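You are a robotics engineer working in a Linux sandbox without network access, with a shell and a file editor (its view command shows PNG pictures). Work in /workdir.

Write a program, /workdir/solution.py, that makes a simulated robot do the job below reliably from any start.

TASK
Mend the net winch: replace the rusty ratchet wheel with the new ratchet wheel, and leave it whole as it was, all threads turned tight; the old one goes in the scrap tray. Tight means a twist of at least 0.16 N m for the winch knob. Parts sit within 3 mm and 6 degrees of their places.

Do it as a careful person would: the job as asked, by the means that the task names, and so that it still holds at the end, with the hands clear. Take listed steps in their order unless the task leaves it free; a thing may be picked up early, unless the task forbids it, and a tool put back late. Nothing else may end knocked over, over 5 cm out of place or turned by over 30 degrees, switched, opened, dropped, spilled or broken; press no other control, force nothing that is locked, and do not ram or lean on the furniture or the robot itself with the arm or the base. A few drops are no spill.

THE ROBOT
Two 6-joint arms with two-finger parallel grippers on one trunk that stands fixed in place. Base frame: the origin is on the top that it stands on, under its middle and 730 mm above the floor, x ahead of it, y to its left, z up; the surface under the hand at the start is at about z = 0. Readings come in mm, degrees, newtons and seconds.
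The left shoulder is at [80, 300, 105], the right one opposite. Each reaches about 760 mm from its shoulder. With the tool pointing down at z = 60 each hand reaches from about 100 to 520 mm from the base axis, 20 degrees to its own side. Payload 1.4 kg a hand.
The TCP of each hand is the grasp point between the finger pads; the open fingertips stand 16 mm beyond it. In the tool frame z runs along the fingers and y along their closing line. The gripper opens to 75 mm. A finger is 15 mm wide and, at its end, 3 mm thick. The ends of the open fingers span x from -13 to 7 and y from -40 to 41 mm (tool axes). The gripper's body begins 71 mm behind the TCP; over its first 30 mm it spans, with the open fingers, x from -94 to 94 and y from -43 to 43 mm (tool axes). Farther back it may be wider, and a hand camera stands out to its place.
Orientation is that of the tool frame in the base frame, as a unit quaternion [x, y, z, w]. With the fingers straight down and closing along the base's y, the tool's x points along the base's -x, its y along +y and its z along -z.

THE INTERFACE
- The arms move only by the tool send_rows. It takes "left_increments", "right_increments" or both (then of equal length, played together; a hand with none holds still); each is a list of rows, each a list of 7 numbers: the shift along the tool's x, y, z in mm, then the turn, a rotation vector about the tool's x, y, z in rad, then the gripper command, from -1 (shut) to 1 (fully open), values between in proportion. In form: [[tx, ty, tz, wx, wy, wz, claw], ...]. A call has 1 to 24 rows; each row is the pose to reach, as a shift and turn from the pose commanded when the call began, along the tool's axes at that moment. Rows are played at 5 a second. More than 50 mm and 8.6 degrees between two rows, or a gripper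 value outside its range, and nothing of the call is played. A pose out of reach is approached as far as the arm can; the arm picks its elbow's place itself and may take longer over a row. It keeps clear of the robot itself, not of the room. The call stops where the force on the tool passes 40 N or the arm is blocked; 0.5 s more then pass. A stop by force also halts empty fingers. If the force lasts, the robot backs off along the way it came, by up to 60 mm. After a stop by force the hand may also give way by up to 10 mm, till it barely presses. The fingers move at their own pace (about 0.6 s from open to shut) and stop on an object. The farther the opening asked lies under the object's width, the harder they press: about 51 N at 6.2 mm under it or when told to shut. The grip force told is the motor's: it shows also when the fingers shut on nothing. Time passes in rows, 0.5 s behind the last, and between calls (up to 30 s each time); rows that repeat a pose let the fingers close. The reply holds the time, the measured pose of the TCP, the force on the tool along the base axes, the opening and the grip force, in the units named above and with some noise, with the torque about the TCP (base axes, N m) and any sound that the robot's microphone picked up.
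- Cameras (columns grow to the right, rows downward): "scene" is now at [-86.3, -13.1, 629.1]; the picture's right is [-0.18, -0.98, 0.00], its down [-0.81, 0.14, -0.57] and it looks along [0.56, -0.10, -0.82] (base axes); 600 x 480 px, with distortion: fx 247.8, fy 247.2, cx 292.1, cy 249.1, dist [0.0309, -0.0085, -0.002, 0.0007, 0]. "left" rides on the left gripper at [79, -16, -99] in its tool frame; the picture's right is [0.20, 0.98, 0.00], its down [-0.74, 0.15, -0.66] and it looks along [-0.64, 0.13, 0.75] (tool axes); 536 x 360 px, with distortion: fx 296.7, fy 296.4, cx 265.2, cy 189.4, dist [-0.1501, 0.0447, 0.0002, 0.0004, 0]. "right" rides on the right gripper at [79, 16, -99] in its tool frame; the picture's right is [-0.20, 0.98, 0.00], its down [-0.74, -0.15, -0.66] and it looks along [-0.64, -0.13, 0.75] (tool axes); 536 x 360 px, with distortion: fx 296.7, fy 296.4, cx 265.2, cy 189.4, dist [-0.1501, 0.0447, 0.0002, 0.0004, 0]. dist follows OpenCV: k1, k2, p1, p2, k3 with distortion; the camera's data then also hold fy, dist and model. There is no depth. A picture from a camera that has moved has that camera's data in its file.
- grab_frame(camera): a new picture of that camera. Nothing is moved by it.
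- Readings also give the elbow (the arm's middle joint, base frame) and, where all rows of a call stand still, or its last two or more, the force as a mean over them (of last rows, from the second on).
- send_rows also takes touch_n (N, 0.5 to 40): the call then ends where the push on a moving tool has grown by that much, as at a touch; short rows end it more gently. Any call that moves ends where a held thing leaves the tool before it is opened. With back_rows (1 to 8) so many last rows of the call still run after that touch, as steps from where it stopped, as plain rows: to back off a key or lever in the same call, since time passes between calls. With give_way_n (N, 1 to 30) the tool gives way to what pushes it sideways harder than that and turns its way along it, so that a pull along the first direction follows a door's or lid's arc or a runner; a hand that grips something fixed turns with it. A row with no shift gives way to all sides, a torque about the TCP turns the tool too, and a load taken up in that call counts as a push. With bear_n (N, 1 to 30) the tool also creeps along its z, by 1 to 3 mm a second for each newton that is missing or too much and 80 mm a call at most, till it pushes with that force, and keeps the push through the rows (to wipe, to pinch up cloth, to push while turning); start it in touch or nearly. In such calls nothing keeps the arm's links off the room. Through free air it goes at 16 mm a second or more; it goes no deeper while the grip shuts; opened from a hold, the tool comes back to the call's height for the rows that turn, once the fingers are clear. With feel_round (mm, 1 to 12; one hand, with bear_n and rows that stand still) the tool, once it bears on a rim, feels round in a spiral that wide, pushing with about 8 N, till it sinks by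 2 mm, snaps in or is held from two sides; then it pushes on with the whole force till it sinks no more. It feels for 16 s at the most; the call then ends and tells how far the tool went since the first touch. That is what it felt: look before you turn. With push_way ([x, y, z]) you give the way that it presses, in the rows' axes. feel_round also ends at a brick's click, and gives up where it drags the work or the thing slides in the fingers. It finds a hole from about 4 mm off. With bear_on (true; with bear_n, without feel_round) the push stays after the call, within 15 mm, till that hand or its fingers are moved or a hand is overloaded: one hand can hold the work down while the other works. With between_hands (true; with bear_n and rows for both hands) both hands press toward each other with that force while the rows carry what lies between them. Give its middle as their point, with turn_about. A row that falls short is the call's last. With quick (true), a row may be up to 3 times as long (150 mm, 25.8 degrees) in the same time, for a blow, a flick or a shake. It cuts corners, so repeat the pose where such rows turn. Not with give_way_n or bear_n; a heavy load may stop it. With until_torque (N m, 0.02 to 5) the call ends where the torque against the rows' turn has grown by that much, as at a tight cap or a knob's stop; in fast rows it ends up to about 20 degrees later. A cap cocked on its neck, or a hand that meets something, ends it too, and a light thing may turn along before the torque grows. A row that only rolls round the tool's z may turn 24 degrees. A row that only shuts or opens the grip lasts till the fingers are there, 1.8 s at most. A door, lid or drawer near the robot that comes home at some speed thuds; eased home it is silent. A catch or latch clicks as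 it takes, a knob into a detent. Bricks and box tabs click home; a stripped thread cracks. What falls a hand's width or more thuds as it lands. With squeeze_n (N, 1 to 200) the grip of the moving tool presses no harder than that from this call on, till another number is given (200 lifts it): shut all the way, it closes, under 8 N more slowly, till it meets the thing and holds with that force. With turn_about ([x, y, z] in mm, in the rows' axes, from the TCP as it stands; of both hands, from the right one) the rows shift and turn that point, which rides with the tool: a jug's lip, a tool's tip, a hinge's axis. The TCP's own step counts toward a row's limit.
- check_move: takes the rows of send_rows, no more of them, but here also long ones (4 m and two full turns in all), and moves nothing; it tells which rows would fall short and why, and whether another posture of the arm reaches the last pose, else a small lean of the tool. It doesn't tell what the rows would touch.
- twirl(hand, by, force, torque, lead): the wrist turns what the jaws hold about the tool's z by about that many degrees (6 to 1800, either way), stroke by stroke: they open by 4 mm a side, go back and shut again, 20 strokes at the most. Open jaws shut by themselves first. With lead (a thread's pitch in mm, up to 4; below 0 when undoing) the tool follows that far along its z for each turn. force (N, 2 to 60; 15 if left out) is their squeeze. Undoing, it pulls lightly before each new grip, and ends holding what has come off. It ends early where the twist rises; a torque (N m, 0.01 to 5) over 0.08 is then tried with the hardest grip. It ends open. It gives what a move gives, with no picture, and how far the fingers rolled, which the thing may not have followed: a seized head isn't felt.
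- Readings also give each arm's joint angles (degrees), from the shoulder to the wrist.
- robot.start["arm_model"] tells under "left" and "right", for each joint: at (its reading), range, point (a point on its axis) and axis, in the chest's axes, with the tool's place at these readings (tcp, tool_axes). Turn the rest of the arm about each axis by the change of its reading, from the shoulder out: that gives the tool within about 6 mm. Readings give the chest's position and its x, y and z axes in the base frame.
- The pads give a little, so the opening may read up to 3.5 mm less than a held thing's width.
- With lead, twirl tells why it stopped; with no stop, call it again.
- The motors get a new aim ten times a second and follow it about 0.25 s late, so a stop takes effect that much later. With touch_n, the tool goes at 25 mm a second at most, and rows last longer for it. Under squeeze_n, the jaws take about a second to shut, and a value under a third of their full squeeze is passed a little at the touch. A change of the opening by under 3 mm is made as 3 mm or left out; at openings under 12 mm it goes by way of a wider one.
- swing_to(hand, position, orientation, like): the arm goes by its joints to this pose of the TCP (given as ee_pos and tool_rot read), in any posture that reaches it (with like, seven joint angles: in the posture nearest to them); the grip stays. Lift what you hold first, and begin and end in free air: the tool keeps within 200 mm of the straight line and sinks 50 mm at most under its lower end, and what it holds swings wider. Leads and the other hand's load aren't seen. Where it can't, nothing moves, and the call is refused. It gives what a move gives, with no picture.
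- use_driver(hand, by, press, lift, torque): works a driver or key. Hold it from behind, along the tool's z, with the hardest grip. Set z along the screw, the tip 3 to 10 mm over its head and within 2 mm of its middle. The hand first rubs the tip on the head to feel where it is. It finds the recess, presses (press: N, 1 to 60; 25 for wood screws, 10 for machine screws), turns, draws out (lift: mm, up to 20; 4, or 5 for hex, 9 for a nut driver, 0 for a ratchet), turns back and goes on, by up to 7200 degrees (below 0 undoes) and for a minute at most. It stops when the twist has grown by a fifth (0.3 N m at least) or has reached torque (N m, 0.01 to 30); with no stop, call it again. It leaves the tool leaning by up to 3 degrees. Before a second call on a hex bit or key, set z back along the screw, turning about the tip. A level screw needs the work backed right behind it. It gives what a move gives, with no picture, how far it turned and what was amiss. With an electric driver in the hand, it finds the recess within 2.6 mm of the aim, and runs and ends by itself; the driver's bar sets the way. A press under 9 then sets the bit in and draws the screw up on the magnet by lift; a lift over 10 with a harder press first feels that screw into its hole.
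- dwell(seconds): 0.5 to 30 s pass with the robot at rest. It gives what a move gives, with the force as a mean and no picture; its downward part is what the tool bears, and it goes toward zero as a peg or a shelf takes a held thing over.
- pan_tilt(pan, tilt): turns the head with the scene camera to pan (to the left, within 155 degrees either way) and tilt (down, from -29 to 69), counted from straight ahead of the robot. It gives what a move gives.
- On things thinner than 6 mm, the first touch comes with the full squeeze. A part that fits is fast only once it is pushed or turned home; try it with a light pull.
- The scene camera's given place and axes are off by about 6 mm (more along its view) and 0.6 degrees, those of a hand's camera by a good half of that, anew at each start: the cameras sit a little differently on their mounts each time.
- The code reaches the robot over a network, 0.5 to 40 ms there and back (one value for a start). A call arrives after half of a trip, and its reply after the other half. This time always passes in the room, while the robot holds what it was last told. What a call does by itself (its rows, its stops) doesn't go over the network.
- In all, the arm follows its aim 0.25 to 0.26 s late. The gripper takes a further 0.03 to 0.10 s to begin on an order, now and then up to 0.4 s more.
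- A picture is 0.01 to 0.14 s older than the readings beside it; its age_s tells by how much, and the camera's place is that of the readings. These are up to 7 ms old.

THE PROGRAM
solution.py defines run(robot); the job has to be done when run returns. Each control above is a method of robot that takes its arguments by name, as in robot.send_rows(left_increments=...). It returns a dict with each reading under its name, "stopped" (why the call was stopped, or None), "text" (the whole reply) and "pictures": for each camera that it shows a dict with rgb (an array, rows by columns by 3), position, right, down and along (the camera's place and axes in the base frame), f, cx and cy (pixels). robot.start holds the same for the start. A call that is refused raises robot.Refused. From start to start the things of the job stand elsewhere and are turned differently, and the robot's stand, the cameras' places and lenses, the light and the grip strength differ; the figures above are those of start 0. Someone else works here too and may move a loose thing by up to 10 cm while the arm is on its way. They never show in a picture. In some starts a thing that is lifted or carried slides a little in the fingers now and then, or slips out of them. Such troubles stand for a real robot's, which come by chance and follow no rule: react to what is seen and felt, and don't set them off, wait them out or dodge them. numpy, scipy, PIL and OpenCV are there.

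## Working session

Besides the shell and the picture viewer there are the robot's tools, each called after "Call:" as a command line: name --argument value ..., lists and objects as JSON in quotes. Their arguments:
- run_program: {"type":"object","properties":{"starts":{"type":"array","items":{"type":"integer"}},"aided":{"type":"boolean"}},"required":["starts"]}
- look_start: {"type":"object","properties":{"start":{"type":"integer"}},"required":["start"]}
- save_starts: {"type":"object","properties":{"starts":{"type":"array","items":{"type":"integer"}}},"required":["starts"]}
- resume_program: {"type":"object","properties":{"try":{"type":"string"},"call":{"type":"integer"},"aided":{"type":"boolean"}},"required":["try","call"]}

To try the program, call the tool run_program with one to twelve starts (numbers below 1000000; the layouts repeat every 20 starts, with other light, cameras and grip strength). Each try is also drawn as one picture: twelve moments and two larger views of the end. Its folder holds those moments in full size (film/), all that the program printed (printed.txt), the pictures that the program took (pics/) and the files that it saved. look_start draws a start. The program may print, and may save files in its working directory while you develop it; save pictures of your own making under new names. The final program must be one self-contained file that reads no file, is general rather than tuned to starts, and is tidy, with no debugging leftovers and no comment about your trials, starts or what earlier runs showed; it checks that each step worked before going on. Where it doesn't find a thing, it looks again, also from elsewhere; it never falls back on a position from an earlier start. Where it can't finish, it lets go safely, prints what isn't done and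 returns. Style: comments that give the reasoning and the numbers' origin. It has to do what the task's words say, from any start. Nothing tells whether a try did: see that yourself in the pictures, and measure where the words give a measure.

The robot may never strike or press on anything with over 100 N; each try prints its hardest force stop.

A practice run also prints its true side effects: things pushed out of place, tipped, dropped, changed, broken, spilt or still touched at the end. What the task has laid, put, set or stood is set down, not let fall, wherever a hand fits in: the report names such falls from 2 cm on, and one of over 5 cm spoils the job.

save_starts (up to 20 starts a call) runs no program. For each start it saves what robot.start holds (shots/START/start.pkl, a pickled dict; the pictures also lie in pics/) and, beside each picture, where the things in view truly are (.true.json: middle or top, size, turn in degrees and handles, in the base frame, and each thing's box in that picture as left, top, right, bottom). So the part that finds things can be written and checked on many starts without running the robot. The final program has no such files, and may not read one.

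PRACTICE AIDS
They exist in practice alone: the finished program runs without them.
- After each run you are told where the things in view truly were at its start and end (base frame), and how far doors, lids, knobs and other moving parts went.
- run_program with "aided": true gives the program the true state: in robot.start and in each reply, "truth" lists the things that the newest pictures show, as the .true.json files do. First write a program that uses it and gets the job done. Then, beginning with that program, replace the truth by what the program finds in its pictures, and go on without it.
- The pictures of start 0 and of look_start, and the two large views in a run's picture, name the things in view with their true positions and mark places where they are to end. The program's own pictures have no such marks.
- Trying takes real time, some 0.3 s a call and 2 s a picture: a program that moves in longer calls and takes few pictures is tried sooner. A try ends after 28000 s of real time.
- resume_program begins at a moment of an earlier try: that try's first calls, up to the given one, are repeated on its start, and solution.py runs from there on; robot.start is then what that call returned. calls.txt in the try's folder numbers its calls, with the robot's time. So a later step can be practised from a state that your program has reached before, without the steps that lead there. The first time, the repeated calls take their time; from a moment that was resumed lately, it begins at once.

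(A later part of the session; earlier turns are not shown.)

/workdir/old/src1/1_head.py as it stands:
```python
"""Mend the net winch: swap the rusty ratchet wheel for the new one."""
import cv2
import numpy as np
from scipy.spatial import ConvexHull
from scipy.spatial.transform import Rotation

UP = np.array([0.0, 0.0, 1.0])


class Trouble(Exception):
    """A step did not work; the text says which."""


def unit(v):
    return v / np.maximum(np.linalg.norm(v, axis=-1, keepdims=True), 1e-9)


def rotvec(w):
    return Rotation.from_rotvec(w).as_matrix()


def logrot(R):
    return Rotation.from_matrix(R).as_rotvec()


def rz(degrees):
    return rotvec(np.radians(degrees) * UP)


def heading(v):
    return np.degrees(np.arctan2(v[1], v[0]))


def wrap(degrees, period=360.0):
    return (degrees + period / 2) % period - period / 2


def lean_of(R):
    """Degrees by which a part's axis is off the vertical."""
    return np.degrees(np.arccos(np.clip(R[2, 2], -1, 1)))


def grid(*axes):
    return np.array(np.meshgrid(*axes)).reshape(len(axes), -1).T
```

```bash
cd /workdir && ls && ls src dev && wc -l src/* && cat dev/build.sh dev/final.sh
```

```text
__pycache__
dev
looks
old
pics
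runs
shots
solution.py
src
start0
dev:
Df.pkl
Df2.pkl
Dw.pkl
__pycache__
askew.py
base.py
brief.sh
build.sh
collect.py
common.py
cut.sh
drawing.py
e1.py
e2.py
e3.py
edit.py
final.sh
first.py
full.py
go.py
hooks.py
kin.py
knobmap.py
lib.py
looks0.pkl
m.py
mc.py
mc_lean.py
mc_near.py
mock.py
models.py
mont.py
moves.py
r.py
r_lean.py
replay.py
s1.py
s2.py
s3.py
s4.py
s5.py
shapefit.py
slips.py
state.py
t1.py
t2.py
t3.py
t4.py
t5.py
t6.py
t7.py
t8.py
t9.py
t_lean.py
t_lean2.py
t_rep.py
t_tray.py
t_turns.py
truth.py
views4.pkl
vis.py
vreg.py
x1.py
x2.py
x3.py
y1.py

src:
1_head.py
2_vision.py
3_shapes.py
4_arm.py
5_bench.py
6_plan.py
7_job.py
   114 src/1_head.py
   333 src/2_vision.py
   102 src/3_shapes.py
   331 src/4_arm.py
   341 src/5_bench.py
   217 src/6_plan.py
   592 src/7_job.py
  2030 total
#!/bin/bash
cd /workdir; (cat src/[1-9]_*.py; echo; echo "run_job = run"; cat dev/hooks.py dev/full.py "$@") > solution.py; python3 -m py_compile solution.py
#!/bin/bash
cd /workdir; cat src/[1-9]_*.py > solution.py; python3 -m py_compile solution.py
```

```bash
cd /workdir && cat src/1_head.py src/2_*.py
```

```text
"""Mend the net winch: swap the rusty ratchet wheel for the new one.

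The winch is a stack on an upright shaft: ratchet wheel, drum, crank, knob. The knob is unscrewed and
put aside, the drum is lifted off with the crank riding on it, the wheels are swapped, and all goes
back in reverse. The bores have 0.6 mm of play and the arms' readings are several millimetres off, so
models of the parts are fitted to the hand cameras' pictures before each grasp and each fit.
Lengths are in mm, angles in degrees, forces in N.
"""
from contextlib import suppress
from itertools import islice, product

import cv2
import numpy as np
from scipy.linalg import block_diag
from scipy.spatial import ConvexHull
from scipy.spatial.distance import cdist
from scipy.spatial.transform import Rotation

UP = np.array([0.0, 0.0, 1.0])


class Trouble(Exception):
    """A step did not work; the text says which."""


class Slipped(Trouble):
    """A part has left the fingers."""


class NoWay(Trouble):
    """No hand can get where it should; nothing has been touched."""


def unit(v):
    return v / np.maximum(np.linalg.norm(v, axis=-1, keepdims=True), 1e-9)


def rotvec(w):
    return Rotation.from_rotvec(w).as_matrix()


def logrot(R):
    return Rotation.from_matrix(R).as_rotvec()


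def rz(degrees):
    c, s = np.cos(np.radians(degrees)), np.sin(np.radians(degrees))
    return np.array([[c, -s, 0], [s, c, 0], [0, 0, 1]])


def ahead(degrees):
    return rz(degrees)[:, 0]


def heading(v):
    return np.degrees(np.arctan2(v[1], v[0]))


def wrap(degrees, period=360.0):
    return (degrees + period / 2) % period - period / 2


def lean_of(R):
    """Degrees by which a part's axis is off the vertical."""
    return np.degrees(np.arccos(np.clip(R[2, 2], -1, 1)))


def apart(a, b):
    """Level distance between points."""
    return np.linalg.norm((a - b)[..., :2], axis=-1)


def close(a, b, mm):
    """Whether two poses (place, axes) differ by less than that, and by less than 10 degrees."""
    return np.linalg.norm(a[0] - b[0]) < mm and np.linalg.norm(logrot(a[1] @ b[1].T)) < np.radians(10)


def grid(*axes):
    return np.array(np.meshgrid(*axes)).reshape(len(axes), -1).T


def square(reach, step):
    """Level shifts on a grid round zero."""
    axis = np.arange(-(reach // step), reach // step + 1) * step
    return grid(axis, axis, [0.0])


def doubt(mm, degrees):
    """Covariance of a pose from the expected size of its errors, single numbers or one per axis."""
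    return np.diag(np.r_[np.ones(3) * mm, np.ones(3) * np.radians(degrees)] ** 2)


class Pose:
    """A place and axes, in the base frame or riding on another pose."""

    def __init__(self, p=(0, 0, 0), R=np.eye(3), parent=None):
        self.p, self.R, self.parent = np.array(p, float), np.array(R, float), parent

    def world(self):
        if self.parent is None:
            return self.p, self.R
        p, R = self.parent.world()
        return p + R @ self.p, R @ self.R

    def chain(self):
        return [self] + (self.parent.chain() if self.parent else [])

    def ride_on(self, parent):
        """Change the parent and stay in place."""
        p, R = self.world()
        origin, axes = parent.world() if parent else (np.zeros(3), np.eye(3))
        self.p, self.R, self.parent = (p - origin) @ axes, axes.T @ R, parent


# ---------------------------------------------------------------- solids, and fitting them to pictures

# Typical picture colours. Only the direction of the step between two of them is used, so light and
# colour cast matter little. Bare steel mirrors its surroundings and has no colour to expect.
COLOURS = dict(blue=(58, 82, 135), board=(112, 124, 122), wood=(205, 165, 115), rust=(112, 74, 58),
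               black=(45, 45, 45), strap=(165, 163, 150), red=(185, 45, 38), finger=(56, 54, 52),
               screw=(95, 95, 95), brass=(120, 100, 50), bright=(150, 150, 152), wall=(170, 168, 160),
               steel=(np.nan,) * 3)

# A solid tells where rays hit it, and gives points on the edges that an eye may see: each with the
# edge's direction and the outward side. Its weight is the trust in those edges; 0 only hides others.


def along(a, b, step):
    m = max(1, int(np.linalg.norm(b - a) / step))
    return a + np.outer((np.arange(m) + 0.5) / m, b - a), np.tile(unit(b - a), (m, 1))


def nonzero(x):
    return np.where(np.abs(x) < 1e-9, 1e-9, x)


class Round:
    """An upright cylinder, or with r1 a cone; rims tells whether its lower and upper rim show."""

    def __init__(self, r, z0, z1, colour, at=(0, 0), r1=None, weight=1.0, rims=(1, 1)):
        self.r0, self.r1, self.z0, self.z1 = r, r if r1 is None else r1, z0, z1
        self.colour, self.at, self.weight, self.rims = colour, np.array([*at, 0.0]), weight, rims
        self.slope = (self.r1 - self.r0) / (z1 - z0)
        self.centre = self.at + [0, 0, (z0 + z1) / 2]
        self.size = np.hypot(max(self.r0, self.r1), (z1 - z0) / 2)

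    def hit(self, o, d):
        o, k = o - self.at, self.slope
        r = self.r0 + k * (o[2] - self.z0)
        a = d[:, 0] ** 2 + d[:, 1] ** 2 - (k * d[:, 2]) ** 2
        b = d[:, :2] @ o[:2] - r * k * d[:, 2]
        disc = b * b - a * (o[:2] @ o[:2] - r * r)
        t = (-b - np.sqrt(np.maximum(disc, 0))) / nonzero(a)
        z = o[2] + t * d[:, 2]
        best = np.where((disc > 0) & (t > 0) & (z >= self.z0) & (z <= self.z1), t, np.inf)
        for z, r in ((self.z0, self.r0), (self.z1, self.r1)):
            t = (z - o[2]) / nonzero(d[:, 2])
            inside = (t > 0) & (np.linalg.norm(o[:2] + t[:, None] * d[:, :2], axis=1) <= r)
            best = np.where(inside, np.minimum(t, best), best)
        return best

    def edges(self, eye, step):
        out, e, k = [], eye - self.at, self.slope
        for z, r, shows in zip((self.z0, self.z1), (self.r0, self.r1), self.rims):
            if shows:
                a = np.linspace(0, 2 * np.pi, max(12, int(2 * np.pi * r / step)), endpoint=False)
                n = np.c_[np.cos(a), np.sin(a), 0 * a]
                out.append((self.at + r * n + z * UP, np.cross(UP, n), n))
        c = (self.r0 + k * (e[2] - self.z0)) / max(np.hypot(e[0], e[1]), 1e-6)
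        if self.z1 - self.z0 > 2.5 and abs(c) < 1:
            for side in (-1, 1):
                n = ahead(heading(e) + side * np.degrees(np.arccos(c)))
                P, T = along(self.at + self.r0 * n + self.z0 * UP, self.at + self.r1 * n + self.z1 * UP, step)
                out.append((P, T, np.tile(n, (len(P), 1))))
        return out


class Prism:
    """An upright prism on an anticlockwise outline; with a fillet its edges show only in outline."""

    def __init__(self, corners, z0, z1, colour, weight=1.0, fillet=0.0, rims=(1, 1)):
        self.a = np.array(corners, float)
        self.e = np.roll(self.a, -1, 0) - self.a
        self.n = unit(np.c_[self.e[:, 1], -self.e[:, 0], 0 * self.e[:, 0]])
        self.z0, self.z1, self.colour, self.weight, self.fillet, self.rims = z0, z1, colour, weight, fillet, rims
        self.centre = np.r_[self.a.mean(0), (z0 + z1) / 2]
        self.size = np.hypot(np.linalg.norm(self.a - self.centre[:2], axis=1).max(), (z1 - z0) / 2)

    def hit(self, o, d):
        rel = self.a - o[:2]
        den = nonzero(np.outer(d[:, 0], self.e[:, 1]) - np.outer(d[:, 1], self.e[:, 0]))
        t = (rel[:, 0] * self.e[:, 1] - rel[:, 1] * self.e[:, 0]) / den
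        u = (np.outer(d[:, 1], rel[:, 0]) - np.outer(d[:, 0], rel[:, 1])) / den
        crosses = (u >= 0) & (u < 1)
        z = o[2] + t * d[:, 2:]
        best = np.where(crosses & (t > 0) & (z >= self.z0) & (z <= self.z1), t, np.inf).min(1)
        for z in (self.z0, self.z1):
            tz = (z - o[2]) / nonzero(d[:, 2])
            inside = (tz > 0) & ((crosses & (t > tz[:, None])).sum(1) % 2 == 1)
            best = np.where(inside, np.minimum(tz, best), best)
        return best

    def edges(self, eye, step):
        out = []
        for i, (a, e, n) in enumerate(zip(self.a, self.e, self.n)):
            facing = (eye[:2] - a) @ n[:2] > 0
            for z, up, shows in zip((self.z0, self.z1), (-1, 1), self.rims):
                outline = facing != ((eye[2] - z) * up > 0)
                if shows and (outline or facing and not self.fillet):
                    P, T = along(np.r_[a, z], np.r_[a + e, z], step)
                    if self.fillet:
                        m = unit(np.cross(T, P - eye))
                        P = P + self.fillet * (m * np.sign(m @ (n + up * UP))[:, None] - n - up * UP)
                    out.append((P, T, np.tile(n, (len(P), 1))))
            if self.z1 - self.z0 > 4 and not self.fillet:
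                P, T = along(np.r_[a, self.z0], np.r_[a, self.z1], step)
                out.append((P, T, np.tile(unit(n + self.n[i - 1]), (len(P), 1))))
        return out


class Hull:
    """The convex hull of some corners, of which only the outline shows; a hollow one is open at the top."""

    def __init__(self, corners, colour, hollow=False):
        self.v, self.colour, self.weight, self.hollow = np.array(corners, float), colour, 1.0, hollow
        self.hull = ConvexHull(self.v)
        self.centre = self.v.mean(0)
        self.size = np.linalg.norm(self.v - self.centre, axis=1).max()

    def hit(self, o, d):
        eq = self.hull.equations
        den = nonzero(d @ eq[:, :3].T)
        t = -(eq[:, :3] @ o + eq[:, 3]) / den
        near, far = np.where(den < 0, t, -np.inf).max(1), np.where(den > 0, t, np.inf).min(1)
        into = self.hollow & (o[2] + near * d[:, 2] > self.v[:, 2].max() - 0.01)
        return np.where((near < far) & (near > 0), np.where(into, far - 2, near), np.inf)  # walls 2 mm thick

    def edges(self, eye, step):
        eq, out = self.hull.equations, []
        seen = eq[:, :3] @ eye + eq[:, 3] > 0
        for i in np.flatnonzero(seen):
            for k, j in enumerate(self.hull.neighbors[i]):
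                if not seen[j]:
                    P, T = along(*self.v[np.delete(self.hull.simplices[i], k)], step)
                    out.append((P, T, np.tile(unit(eq[i, :3] + eq[j, :3]), (len(P), 1))))
        return out


class Body:
    def __init__(self, solids, pose, name=''):
        self.solids, self.pose, self.name = solids, pose, name

    def at(self):
        return self.pose.world()[0]

    def yaw(self):
        return heading(self.pose.world()[1][:, 0])


def cast(bodies, eye, d):
    """Distance along each ray to the first solid, and that solid's number."""
    best, which, k = np.full(len(d), np.inf), np.full(len(d), -1), 0
    for body in bodies:
        p, R = body.pose.world()
        o, local = (eye - p) @ R, d @ R
        for s in body.solids:
            c = s.centre - o
            near = np.flatnonzero(c @ c - np.maximum(local @ c, 0) ** 2 <= s.size ** 2)
            if len(near):
                t = s.hit(o, local[near])
                closer = t < best[near]
                best[near[closer]], which[near[closer]] = t[closer], k
            k += 1
    return best, which


def camera_pose(pic):
    axes = np.c_[pic['right'], pic['down'], pic['along']]
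    return Pose(pic['position'], Rotation.from_matrix(axes).as_matrix())


class View:
    """A picture and the pose of its camera."""

    def __init__(self, pic, pose):
        self.pic, self.pose, self.f = pic, pose, pic['f']
        self.rgb = cv2.GaussianBlur(pic['rgb'].astype(np.float32), (0, 0), 0.6)
        self.h, self.w = self.rgb.shape[:2]

    def eye(self):
        return self.pose.world()[0]

    def project(self, X):
        p, R = self.pose.world()
        c = (X - p) @ R
        z = np.maximum(c[..., 2], 1e-3)
        x, y = np.clip(c[..., 0] / z, -2, 2), np.clip(c[..., 1] / z, -2, 2)
        k1, k2, p1, p2, k3 = self.pic.get('dist', np.zeros(5))
        r2 = x * x + y * y
        g = 1 + r2 * (k1 + r2 * (k2 + r2 * k3))
        u, v = x * g + 2 * p1 * x * y + p2 * (r2 + 2 * x * x), y * g + p1 * (r2 + 2 * y * y) + 2 * p2 * x * y
        return np.stack([self.pic['cx'] + self.f * u, self.pic['cy'] + self.pic.get('fy', self.f) * v], -1)

    def inside(self, uv, margin=3):
        return np.all((uv >= margin) & (uv < np.array([self.w, self.h]) - margin), axis=-1)

    def sample(self, uv):
        flat = uv.reshape(len(uv), -1, 2).astype(np.float32)
        colours = cv2.remap(self.rgb, flat, None, cv2.INTER_LINEAR, borderMode=cv2.BORDER_REPLICATE)
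        return colours.reshape(*uv.shape[:-1], 3)


def tone(logstep):
    """A step in log colour with most of its brightness taken out, since shadows change that."""
    return logstep - 0.6 * logstep.mean(-1, keepdims=True)


class Edges:
    """The points of a body's edges that a view can see, some px pixels apart."""

    def __init__(self, view, body, scene, px=4.0):
        self.view, self.body = view, body
        eye, (p, R) = view.eye(), body.pose.world()
        local = (eye - p) @ R
        solids = [s for b in scene for s in b.solids]
        first = sum(len(b.solids) for b in scene[:scene.index(body)])
        pieces = [(*e, np.full(len(e[0]), first + k)) for k, s in enumerate(body.solids) if s.weight
                  for e in s.edges(local, px * np.linalg.norm(local - s.centre) / view.f)]
        P, T, N, own = (np.concatenate(x) for x in zip(*pieces))
        keep = view.inside(view.project(P @ R.T + p))
        P, T, N, own = P[keep], T[keep], N[keep], own[keep]
        X = P @ R.T + p
        dist = np.linalg.norm(X - eye, axis=1)
        across = np.cross(T @ R.T, unit(X - eye))
        M = unit(across) * (dist / view.f)[:, None]  # one pixel across the edge
        # Three rays a point: is it hidden, and what lies on either side of it?
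        t, which = cast(scene, eye, unit(np.vstack([X + 0.3 * N @ R.T, X + 1.5 * M, X - 1.5 * M]) - eye))
        _, plus, minus = which.reshape(3, -1)
        keep = (t[:len(X)] > dist - 1.2) & ((plus == own) | (minus == own)) & (np.linalg.norm(across, axis=1) > 0.25)
        logs = np.log(np.array([COLOURS[s.colour] for s in solids] + [COLOURS['wall']]) + 10.0)
        step = tone(logs[plus] - logs[minus])
        size = np.linalg.norm(step, axis=1)
        # Between like colours an edge shows only on bare metal, whose faces catch the light differently.
        keep &= ~(size < 0.1) | np.array([s.colour in ('steel', 'bright', 'rust') for s in solids])[own]
        self.known, self.step = (size >= 0.1)[keep], np.nan_to_num(unit(step))[keep]
        self.weight = (np.array([s.weight for s in solids])[own] * np.where(size < 0.1, 0.5, 1))[keep]
        self.P, self.T, self.M = P[keep], T[keep], (M @ R)[keep]

    def placed(self):
        p, R = self.body.pose.world()
        return self.P @ R.T + p, self.M @ R.T, self.T @ R.T

    def strength(self, step, colour):
        """How well colour steps (per pixel, across the edge) match the expected ones: 0 to 1."""
        g = tone(step / (colour + 10))
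        size = np.linalg.norm(g, axis=-1) + 1e-6
        match = np.maximum((g * self.step[:, None]).sum(-1), 0) / size
        # Steps of 3.5 % a pixel stand clear of the cameras' grain.
        return size ** 2 / (size ** 2 + 0.035 ** 2) * np.where(self.known[:, None], match ** 2, 0.6)

    def measure(self, reach):
        """Look so many pixels across every edge point for the three likeliest colour steps."""
        X, M, T = self.placed()
        uv = self.view.project(X)
        across, lengthwise = self.view.project(X + M) - uv, unit(self.view.project(X + 0.1 * T) - uv)
        s = np.arange(-reach - 1.5, reach + 1.6, 0.5)
        at = uv[:, None] + s[:, None] * across[:, None]
        profile = sum(self.view.sample(at + k * lengthwise[:, None]) for k in (-1.3, 0, 1.3)) / 3
        step = (profile[:, 4:] + profile[:, 3:-1] - profile[:, 1:-3] - profile[:, :-4]) / 3
        score = self.strength(step, profile[:, 2:-2]) * self.view.inside(at[:, 2:-2], 1)
        size = np.linalg.norm(step, axis=-1)
        a, b, c = size[:, :-2], size[:, 1:-1], size[:, 2:]
        score = score[:, 1:-1] * ((b > a) & (b >= c))
        where = s[3:-3] + 0.25 * (a - c) / np.minimum(a - 2 * b + c, -1e-6)  # the top of a parabola
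        top = np.argsort(-score, axis=1)[:, :3]
        self.score = np.take_along_axis(score, top, 1)
        self.where = np.where(self.score > 0, np.take_along_axis(where, top, 1), 0)
        p, R = self.view.pose.world()
        self.X0, self.M0 = (X - p) @ R, M @ R / (M * M).sum(1, keepdims=True)

    def offsets(self):
        """Pixels from the model's edges, as the poses now stand, to the steps found; points; pixels per mm."""
        p, R = self.view.pose.world()
        X = self.placed()[0]
        c = (X - p) @ R
        depth = np.linalg.norm(c, axis=1) / np.linalg.norm(self.X0, axis=1)
        return self.where - (((c - self.X0) * self.M0).sum(1) / depth)[:, None], X, self.M0 @ R.T / depth[:, None]

    def support(self):
        """For each point, how surely the picture has its edge within a pixel."""
        return (self.score * np.exp(-0.5 * self.offsets()[0] ** 2)).max(1)


def fit(targets, scene, free, reaches=(8, 5, 3), expected=None):
    """Move the free poses till the edges of the targets [(view, body)] lie on the pictures' colour steps.

    free gives each pose's covariance round where it is expected (by default where it stands).
    Returns the edges and the poses' covariances after the fit.
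    """
    poses = list(free)
    expected = [(expected or {}).get(q, (q.p, q.R)) for q in poses]
    prior = np.linalg.inv(block_diag(*free.values()))
    for reach in reaches:
        sets = [e for e in (Edges(view, body, scene) for view, body in targets) if len(e.P)]
        for e in sets:
            e.measure(reach)
        # Gauss-Newton; each point leans on the steps near it, and ever nearer ones as the fit closes in.
        for width in np.geomspace(reach / 2, max(reach / 4.5, 0.7), 6):
            H = prior.copy()
            g = prior @ np.concatenate([np.r_[p - q.p, logrot(R @ q.R.T)] for q, (p, R) in zip(poses, expected)])
            for e in sets:
                r, X, M = e.offsets()
                w = e.score * np.exp(-0.5 * (r / width) ** 2)
                w = w / (w.sum(1, keepdims=True) + 0.25) * e.weight[:, None] / (2.0 * width) ** 2
                J = np.zeros((len(X), len(poses), 6))
                for sign, chain in ((1, e.body.pose.chain()), (-1, e.view.pose.chain())):
                    for q in filter(free.__contains__, chain):
                        axes = q.parent.world()[1] if q.parent else np.eye(3)
                        J[:, poses.index(q)] += sign * np.c_[M @ axes, np.cross(X - q.world()[0], M) @ axes]
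                J = J.reshape(len(X), -1)
                H += J.T @ (J * w.sum(1)[:, None])
                g += J.T @ (w * r).sum(1)
            for q, d in zip(poses, np.linalg.solve(H, g).reshape(-1, 6)):
                q.p, q.R = q.p + d[:3], rotvec(d[3:]) @ q.R
    C = np.linalg.inv(H)
    return sets, {q: C[6 * k:6 * k + 6, 6 * k:6 * k + 6] for k, q in enumerate(poses)}


def support(sets, *bodies):
    """Mean support of those bodies' edges; a body that is barely in view gets little."""
    found = [e.support() for e in sets if e.body in bodies]
    return sum(s.sum() for s in found) / max(sum(len(s) for s in found), 25)


def search(view, bodies, scene, shifts, px=6.0, width=1.5):
    """For each shift of the bodies, how well their edges meet colour steps that wide in pixels."""
    total, weight = np.zeros(len(shifts)), 1e-9
    for e in (Edges(view, body, scene, px) for body in bodies):
        if len(e.P):
            X, M, _ = e.placed()
            a, b = (view.project((X + side * width * M)[:, None] + shifts) for side in (-1, 1))
            ca, cb = view.sample(a), view.sample(b)
            total += e.weight @ (e.strength((cb - ca) / 3, (ca + cb) / 2) * view.inside(a))
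            weight += e.weight.sum()
    return total / weight
```

```bash
cd /workdir && cat src/3_*.py src/4_*.py
```

```text
# ---------------------------------------------------------------- the things of the job

# All sizes were measured by fitting these shapes to pictures from several sides.
BOARD_TOP, PLATE_TOP, TRAY_FLOOR = 11.0, 26.4, 4.0
SHOULDER, SHAFT_TOP = 115.0, 131.0  # the shaft is threaded between these heights
TIP = np.array([0.5, 0.0, 16.0])  # between the fingertips, in the tool frame


def rect(x0, x1, y0, y1):
    return [(x0, y0), (x1, y0), (x1, y1), (x0, y1)]


def plate_shape():
    """Origin under the shaft, x towards the pawl: plate, feet, screws, pawl and shaft."""
    pawl = [(52.5, -35.4), (65.5, -36.4), (66.7, 1.4), (59.5, 12.8)]
    return [Prism(rect(-60, 100, -50, 50), 21, PLATE_TOP, 'blue', fillet=1.5, rims=(0, 1)),
            *[Prism(rect(-58, 98, y - 6, y + 6), BOARD_TOP, 21, 'blue', weight=0) for y in (-42, 42)],
            *[Round(4.7, PLATE_TOP, 27.3, 'screw', (x, y), rims=(0, 1)) for x in (-50, 90) for y in (-40, 40)],
            Prism(pawl, 40.5, 40.8, 'bright', weight=0.5, rims=(0, 1)),
            Round(5.0, PLATE_TOP, SHAFT_TOP, 'steel')]


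def tray_shape():
    corners = [rz(90 * k) @ ((half - 11) * np.array([1, 1, 0]) + 11 * ahead(a)) + z * UP
               for half, z in ((61.2, 0), (62.5, 28)) for k in range(4) for a in (0, 30, 60, 90)]
    return [Hull(corners, 'red', hollow=True)]


def wheel_shape(disc, hub):
    """Sixteen saw teeth, the square hub and the dark mouth of its bore."""
    teeth = [r * ahead(22.5 * k + 1.2)[:2] for k in range(16) for r in (34.5, 40.0)]
    return [Prism(teeth, 0, 6, disc), Prism(rect(-10.5, 10.5, -10.5, 10.5), 6, 20.8, hub),
            Round(5.6, 20.8, 20.9, 'black', rims=(0, 1))]


def drum_shape():
    return [Round(27.5, 0, 6, 'black'), Round(26.85, 6, 49.7, 'strap', rims=(1, 0)), Round(27.5, 49.7, 54.4, 'black')]


def crank_shape():
    arm = [(20, -9), *[(83.5, 0) + 9 * ahead(a)[:2] for a in range(-90, 91, 30)], (20, 9)]
    return [Round(22.9, 0, 20, 'steel'), Prism(arm, 0, 4.6, 'steel'),
            Round(5.5, 4.6, 29.4, 'red', (83.5, 0), 10.6, rims=(1, 0)),
            Round(10.6, 29.4, 41.4, 'red', (83.5, 0), 9.05, rims=(0, 1))]


def knob_shape():
    return [Round(17.45, 1.2, 13.9, 'black'), Round(6.8, 13.9, 14.1, 'brass', rims=(0, 1))]


# Sections of the two finger wedges: tool z, then x of the near and far side, y of the inner and outer.
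FINGERS = (((16.0, 7.0, -5.0, -0.6, 2.9), (-8.6, 7.1, -25.9, 0.9, 7.0),
            (-52.3, 7.4, -62.9, 3.5, 25.4), (-61, 7.4, -70.3, 4.0, 25.8)),
           ((16.8, 5.9, -6.5, 0.1, 3.4), (-5.7, 5.6, -24.6, 0.4, 7.0),
            (-46.9, 4.9, -57.9, 1.0, 24.0), (-61, 4.7, -69.2, 1.2, 24.7)))


def hand_shape(opening, mirror):
    """Rail and motor, which only hide things, and the fingers; the left hand mirrors the right."""
    solids = [Prism(rect(-50, 12, -95, 95), -85, -61, 'finger', weight=0),
              Round(36, -190, -85, 'finger', (-12, 0), weight=0)]
    for sections, way in zip(FINGERS, (mirror, -mirror)):
        rings = [[(x, way * (opening / 2 + y), z) for x in (near, far) for y in (inner, outer)]
                 for z, near, far, inner, outer in sections]
        solids += [Hull(rings[0] + rings[1], 'finger'), Hull(rings[1] + rings[2] + rings[3], 'finger')]
    return solids


def hand_balls(opening, mirror):
    """Balls (x, y, z, radius) that wrap the fingers, the rail, the motor and the camera."""
    fingers = [(x, side * (opening / 2 + y), z, r) for side in (-1, 1)
               for x, y, z, r in ((0, 1, 11, 8), (-7, 3, -5, 16), (-18, 7, -28, 25), (-45, 12, -55, 26))]
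    rail = [(-15, y, -78, 30) for y in (-72, -36, 0, 36, 72)]
    return np.array(fingers + rail + [(-8, 0, -125, 42), (-8, 0, -180, 45), (86, 16 * mirror, -104, 30)])


class Part(Body):
    """A thing that can be moved, with what the job needs to know of it.

    seat: height of its foot on the shaft.   bore: height of its bore's mouth above its foot.
    width: across the grip.   low: height of the fingers' lowest corner above its foot.
    depth: how far above the fingertips the pads should bear.   tilts: of the tool, best first.
    period: the turn after which it looks the same, 0 if it is round.
    weight, centre: what the arm has to carry, and where; measured from the arm's sag.
    """

    def __init__(self, name, solids, radius, period, seat=0.0, bore=0.0, width=0.0, low=0.0, depth=0.0, tilts=(),
                 weight=0.0, centre=(0, 0, 0)):
        super().__init__(solids, Pose(), name)
        self.radius, self.period, self.seat, self.bore = radius, period, seat, bore
        self.width, self.low, self.depth, self.tilts = width, low, depth, tilts
        self.weight, self.centre = weight, np.array(centre, float)
        self.place = None  # None while not found, else 'winch', 'hand' or 'loose'
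        self.fallen = False  # till it is taken up again, a part that fell may lean on something
        # Points on its edges as seen from above, for keeping clear of it.
        self.points = np.vstack([e[0] for s in solids for e in s.edges(np.array([1.0, 2.0, 5000.0]), 14)])

    def cloud(self):
        p, R = self.pose.world()
        return self.points @ R.T + p


# ---------------------------------------------------------------- the arms

JOINTS = [0, 1, 3, 4, 5, 6]  # of the seven readings, the third is a dummy
# Measured on free moves: degrees by which each joint trails its aim, and N mm it takes per radian of that.
FRICTION = np.array([0.35, 0.65, 0.7, 0.75, 0.5, 0.55])
STIFFNESS = np.array([80.0, 80, 80, 10, 10, 10]) * 1000
# Expected errors of the readings: the joints' zeros, their bending (degrees per 100 mm of lever), a shift
# of the whole arm against the bench as the scene camera saw it, and a shift of the tool on the wrist.
ERRORS = np.array([1.5, 1.2, 1.5, 4, 2.5, 2.5, 0, 0.1, 0.15, 0.5, 0.5, 0, 9, 9, 5, 1.5, 1.5, 2])
# What may change from look to look through the joints' play.
DRIFT = np.array([0.08, 0.1, 0.1, 0.25, 0.25, 0.25, 0, 0, 0, 0, 0, 0, 0.3, 0.3, 0.3, 0, 0, 0])


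def pointing(yaw, tilt):
    """Tool axes with the fingers tilted outward along a heading and closing level."""
    return rz(yaw) @ rotvec([0, np.radians(180 - tilt), 0])


class Kinematics:
    """The arm as its readings have it."""

    def __init__(self, start, side):
        model = {key: np.array(value) for key, value in start['arm_model'][side].items()}
        chest, axes = np.array(start['chest position']), np.array(start['chest axes'])
        self.at, self.limits = model['at'][JOINTS], model['range'][JOINTS]
        self.points, self.axes = chest + model['point'][JOINTS] @ axes, unit(model['axis'][JOINTS] @ axes)
        self.tcp, self.R = chest + model['tcp'] @ axes, Rotation.from_matrix((model['tool_axes'] @ axes).T).as_matrix()
        self.camera = np.array([86, 16 if side == 'right' else -16, -104])  # the middle of its housing, in tool axes

    def chain(self, q):
        """A point on each joint's axis, those axes, and the tool's place and axes."""
        R, t, points, axes = np.eye(3), np.zeros(3), [], []
        for point, axis, turn in zip(self.points, self.axes, rotvec(self.axes * np.radians(q - self.at)[:, None])):
            points.append(R @ point + t)
            axes.append(R @ axis)
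            t, R = t + R @ (point - turn @ point), R @ turn
        return np.array(points), np.array(axes), R @ self.tcp + t, R @ self.R

    def forward(self, q):
        """Tool place, tool axes and the Jacobian (per radian)."""
        points, axes, p, R = self.chain(q)
        return p, R, np.vstack([np.cross(axes, p - points).T, axes.T])

    def step(self, a, b):
        """How far the tool shifts and turns between two postures."""
        (p0, R0, _), (p1, R1, _) = self.forward(a), self.forward(b)
        return np.linalg.norm(p1 - p0), np.degrees(np.linalg.norm(logrot(R0.T @ R1)))

    def inverse(self, p, R, q):
        """Joint angles near q for a tool pose, and the Jacobian there; None if there are none."""
        scale = np.array([1, 1, 1, 200, 200, 200])
        for _ in range(20):
            p1, R1, J = self.forward(q)
            error, A = scale * np.r_[p - p1, logrot(R @ R1.T)], scale[:, None] * J
            if np.linalg.norm(error) < 0.02:
                return q, J
            step = np.linalg.solve(A.T @ A + 4 * np.eye(6), A.T @ error)
            q = q + np.degrees(step * min(1, 0.5 / np.abs(step).max()))
        return None

    def margin(self, q):
        """Degrees to the nearest end of a joint or, if fewer, mm till the camera is stopped short of the shoulder."""
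        points, _, p, R = self.chain(q)
        room = np.linalg.norm(p + R @ self.camera - points[1]) - 64
        return min((q - self.limits[:, 0]).min(), (self.limits[:, 1] - q).min(), room)


class Hand:
    """An arm, moved by joint aims. Poses given to it are true ones: a Kalman filter learns from each look
    how the readings err, and the aims lead by the joints' friction and by the sag under a load."""

    def __init__(self, robot, side):
        self.robot, self.side, self.mirror = robot, side, 1 if side == 'right' else -1
        self.kin = Kinematics(robot.start, side)
        self.errors, self.looks = np.zeros(len(ERRORS)), 0
        self.sag, self.drag, self.way = np.zeros(6), FRICTION.copy(), np.zeros(6)
        self.claw, self.load, self.tool = 1.0, None, Pose()
        self.read(robot.start)
        self.aim, self.home = self.q.copy(), self.q.copy()
        # Degrees at the joints come with only millimetres at the fingertips: a shift of the arm offsets them.
        mix = np.eye(len(ERRORS))
        mix[12:15, :12] = -self.sensitivity()[:3, :12]
        self.unsure = mix @ np.diag(ERRORS ** 2) @ mix.T
        self.camera = camera_pose(robot.start['pictures'][side])
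        self.camera.ride_on(self.tool)
        self.told_mount, self.told_axes = self.camera.p, self.camera.R
        self.view = View(robot.start['pictures'][side], self.camera)
        self.find_camera(self.view)

    def find_camera(self, view):
        """The camera sits some millimetres off its told place; the outline of the fingers shows by how much."""
        steps = np.arange(-12, 12.1, 1.5)
        shifts = grid(steps, steps, 1.4 * steps)
        scores = search(view, [self.body], [self.body], shifts @ self.camera.world()[1].T, px=10)
        self.camera.p = self.camera.p - self.camera.R @ shifts[scores.argmax()]
        fit([(view, self.body)], [self.body], {self.camera: doubt(5, 0.2)}, reaches=(6, 4, 3))

    def true_pose(self, q):
        e = self.errors
        lever = self.kin.forward(q + e[:6])[2][2] / 100
        p, R, J = self.kin.forward(q + e[:6] + e[6:12] * lever)
        return p + e[12:15] + R @ e[15:], R, J

    def solve(self, tip, R, near=None, margin=3.0):
        """Joint readings that truly put the fingertips there, with that margin to the arm's limits; or None."""
        e = self.errors
        if near is None:
            roll = wrap(self.bearing(tip) - heading(R[:, 1]) + 90)
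            near = self.home + [self.mirror * self.bearing(tip), -20, 30, -20, 0, self.mirror * roll]
        found = self.kin.inverse(tip - R @ (TIP + e[15:]) - e[12:15], R, near + e[:6])
        if found is not None:
            q = found[0] - e[:6] - e[6:12] * found[1][2] / 100
            if self.kin.margin(q) >= margin:
                return q
        return None

    def read(self, reply):
        self.opening, self.torque, angles, p, quaternion = (
            np.array(reply[f'{self.side}_{name}'])
            for name in ('opening', 'wrist_torque', 'joint angles', 'ee_pos', 'tool_rot'))
        self.q, self.body = angles[JOINTS], Body(hand_shape(self.opening, self.mirror), self.tool)
        self.refine(p, Rotation.from_quat(quaternion).as_matrix())

    def refine(self, p, R):
        """The tool's pose is told more finely than the joint angles."""
        exact = self.kin.inverse(p, R, self.q)
        self.q = self.q if exact is None else exact[0]
        self.update()

    def update(self):
        self.tool.p, self.tool.R, self.J = self.true_pose(self.q)

    def sensitivity(self):
        """How the true tool pose changes with each of the errors."""
        J = np.radians(self.J)
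        return np.hstack([J, J * self.J[2] / 100, np.eye(6, 3), np.eye(6, 3) @ self.tool.R])

    def before_look(self):
        """Covariance of the tool's pose as it is known without the coming picture."""
        self.unsure = self.unsure + np.diag(DRIFT ** 2)
        H = self.sensitivity()
        return H @ self.unsure @ H.T

    def after_look(self, covariance):
        """Learn from the tool pose that a fit has left behind."""
        p, R, H = self.tool.p, self.tool.R, self.sensitivity()
        before = H @ self.unsure @ H.T
        gain = self.unsure @ H.T @ np.linalg.inv(before)
        for _ in range(3):
            p1, R1, _ = self.true_pose(self.q)
            self.errors = self.errors + gain @ np.r_[p - p1, logrot(R @ R1.T)]
        self.unsure = self.unsure - gain @ (before - covariance) @ gain.T
        self.looks += 1

    def links(self):
        """Upper arm and forearm as rods, which hide things from the cameras."""
        points, rods = self.kin.chain(self.q)[0], []
        for a, b, radius in ((points[0] * [1, 1, 0], points[1], 50), (points[1], points[2], 42),
                             (points[2], points[3], 62), (points[3], points[5], 45)):
            z = unit(b - a)
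            x = unit(np.cross(z, [0.3, 1, 0.2]))
            rod = Round(radius, -20, np.linalg.norm(b - a) + 30, 'steel', weight=0)
            rods.append(Body([rod], Pose(a, np.c_[x, np.cross(z, x), z])))
        return rods

    def balls(self, q, load=np.zeros((0, 4))):
        """Middles and radii of balls round the hand, its load and the forearm at these joint readings."""
        p, R, _ = self.true_pose(q)
        balls = np.vstack([hand_balls(self.opening if len(load) else 75, self.mirror), load])
        joints = self.kin.chain(q)[0]
        return np.vstack([balls[:, :3] @ R.T + p, np.linspace(joints[2], joints[3], 4)]), np.r_[balls[:, 3], [55] * 4]

    def distance(self, p):
        return apart(p, self.kin.points[0])

    def bearing(self, p):
        return heading(p - self.kin.points[0])

    def tip(self):
        return self.tool.p + self.tool.R @ TIP

    def carrying_to(self, p, yaw):
        """Fingertip place and tool axes that stand the load upright with its foot at p."""
        R = rz(yaw) @ self.load.pose.R.T
        return p + R @ (TIP - self.load.pose.p), R

    def line(self, *stops, pace=25.0, start=None):
        """Joint path on straight lines through the stops (fingertip place, tool axes), pace mm a row."""
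        path = [self.q if start is None else start]
        p0, R0, _ = self.true_pose(path[0])
        p0 = p0 + R0 @ TIP
        for p1, R1 in stops:
            w = logrot(R0.T @ R1)
            n = int(max(np.linalg.norm(p1 - p0) / pace, np.degrees(np.linalg.norm(w)) / min(7.0, pace / 2))) + 1
            for k in np.arange(1, n + 1) / n:
                path.append(self.solve(p0 + k * (p1 - p0), R0 @ rotvec(k * w), path[-1], margin=0))
                if path[-1] is None:
                    raise Trouble(f'the {self.side} hand cannot reach {np.round(p1)}')
            p0, R0 = p1, R1
        return path[1:]

    def rows(self, steps):
        p0, R0, _ = self.kin.forward(self.aim)
        poses = [(*self.kin.forward(q)[:2], claw) for q, claw in steps]
        return {self.side + '_increments': [np.r_[(p - p0) @ R0, logrot(R0.T @ R), c].tolist() for p, R, c in poses]}

    def allows(self, path, onward):
        """Whether the robot would follow this path, and go on to a few more postures, without meeting itself."""
        some = path[::-(len(path) // 20 + 1)][::-1] + list(onward)
        try:
            return 'short' not in self.robot.check_move(**self.rows([(q, self.claw) for q in some]))['text']
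        except self.robot.Refused:
            return False

    def split(self, a, b, limit):
        """The step between two postures, halved till each piece is within that share of a row's limits."""
        mm, degrees = self.kin.step(a, b)
        if max(mm / 50, degrees / 8.6) < limit:
            return [b]
        return self.split(a, (a + b) / 2, limit) + self.split((a + b) / 2, b, limit)

    def send(self, aims, claws=None, **options):
        """Play joint aims as rows; False if the robot stopped them or fell short."""
        limit, steps, last = 2.97 if options.get('quick') else 0.99, [], self.aim
        for aim, claw in zip(aims, claws or [self.claw] * len(aims)):
            aim = np.clip(aim, self.kin.limits[:, 0] + 0.3, self.kin.limits[:, 1] - 0.3)
            steps += [(q, claw) for q in self.split(last, aim, limit)]
            last = aim
        for first in range(0, len(steps), 24):
            reply = self.robot.send_rows(**self.rows(steps[first:first + 24]), **options)
            self.aim, self.claw = steps[first:first + 24][-1]
            self.read(reply)
            if reply['stopped'] or any('out of reach' in key for key in reply):
                self.anchor()
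                return False
        return True

    def anchor(self):
        """Rows count from the commanded pose, which a call that ends early leaves unknown: command one outright."""
        self.aim, self.way = self.q + self.strain(self.q, (0, 0, 0)), np.zeros(6)
        p, R, _ = self.kin.forward(self.aim)
        try:
            self.read(self.robot.swing_to(hand=self.side, position=p.tolist(), like=np.insert(self.aim, 2, 0).tolist(),
                                          orientation=Rotation.from_matrix(R).as_quat().tolist()))
        except self.robot.Refused:
            self.aim = self.q.copy()

    def strain(self, q, push):
        """Degrees by which the aims must lie beyond q to carry the load and push with that force."""
        _, R, J = self.kin.forward(q + self.errors[:6])
        wrench = np.r_[push, np.cross(R @ TIP, push)].astype(float)
        if self.holds():
            lift, pose = self.load.weight * UP, self.load.pose
            wrench += np.r_[lift, np.cross(R @ (pose.p + pose.R @ self.load.centre), lift)]
        return self.sag + np.degrees(J.T @ wrench / STIFFNESS)

    def lead(self, path, push=(0, 0, 0), start=None):
        """Aims that run ahead of the path by each joint's friction."""
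        aims, turned = [], self.q if start is None else start
        for q in path:
            moved = np.abs(q - turned) > 0.1
            self.way, turned = np.where(moved, np.sign(q - turned), self.way), np.where(moved, q, turned)
            aims.append(q + self.strain(q, push) + self.way * self.drag)
        return aims

    def follow(self, path, free=True, push=(0, 0, 0), **options):
        """Run along a joint path. In free air, what it misses the end by trims the sag and the friction."""
        before, aims = self.q, self.lead(path, push)
        done = self.send(aims + aims[-1:], **options)
        if done and free:
            miss = np.clip(path[-1] - self.q, -1.5, 1.5) * (np.abs(self.q - before) > 0.4)
            self.sag = self.sag + 0.35 * miss
            self.drag = np.clip(self.drag + 0.15 * self.way * miss, 0.5 * FRICTION, 2 * FRICTION)
        return done

    def move(self, *stops, pace=25.0, **options):
        return self.follow(self.line(*stops, pace=pace), **options)

    def nudge(self, tip, R, point=TIP, height=1.0):
        """One small step that brings a point of the tool closer to where that pose has it.

        A joint that starts to move jumps by some 0.15 degrees, so of all choices of joints to move
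        the one is taken that is likely to end best; height is the weight of an error in height.
        """
        p, R1, J = self.true_pose(self.q)
        J[:3] += np.cross(J[3:].T, R1 @ point).T
        scale = np.array([1, 1, height, 30, 30, 25])
        error = scale * np.r_[tip + R @ (point - TIP) - p - R1 @ point, logrot(R @ R1.T)]
        J, choices = np.radians(J) * scale[:, None], []
        for use in grid(*[(False, True)] * 6)[1:]:
            step = np.zeros(6)
            step[use] = np.linalg.lstsq(J[:, use], error, rcond=None)[0]
            choices.append((np.sum((error - J @ step) ** 2) + np.sum((0.15 * J[:, use]) ** 2), step))
        step = min(choices, key=lambda choice: choice[0])[1]
        way = np.sign(step)
        fresh = self.q + step + self.strain(self.q, (0, 0, 0)) + way * self.drag
        further = np.where(way == self.way, self.aim + 0.7 * step, fresh)
        aim = np.where(way == 0, self.aim, way * np.maximum(way * fresh, way * further))
        self.way = np.where(way == 0, self.way, way)
        self.send([aim, aim])

    def release(self):
        """Aim at where the arm is, so that it neither pushes nor springs away; then open the fingers."""
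        self.way, aim = np.zeros(6), self.q + self.strain(self.q, (0, 0, 0))
        if not self.send([aim] * 3, [self.claw, self.claw, 1.0]):
            self.send([self.aim])

    def holds(self):
        return self.load and self.opening > self.load.width - 4

    def check_hold(self):
        if self.load and not self.holds():
            self.load.fallen = True
            raise Slipped(f'the {self.load.name} has slipped from the {self.side} hand')

    def shut(self):
        self.send([self.aim] * 2, [-1.0] * 2)

    def picture(self):
        pic = self.robot.grab_frame(camera=self.side)['pictures'][self.side]
        told = camera_pose(pic)  # newer than the last readings: the arm creeps on a little
        R = told.R @ self.told_axes.T
        self.refine(told.p - R @ self.told_mount, R)
        self.view = View(pic, self.camera)
        return self.view


def claw_for(opening):
    return float(np.clip(opening / 37.5 - 1, -1, 1))
```

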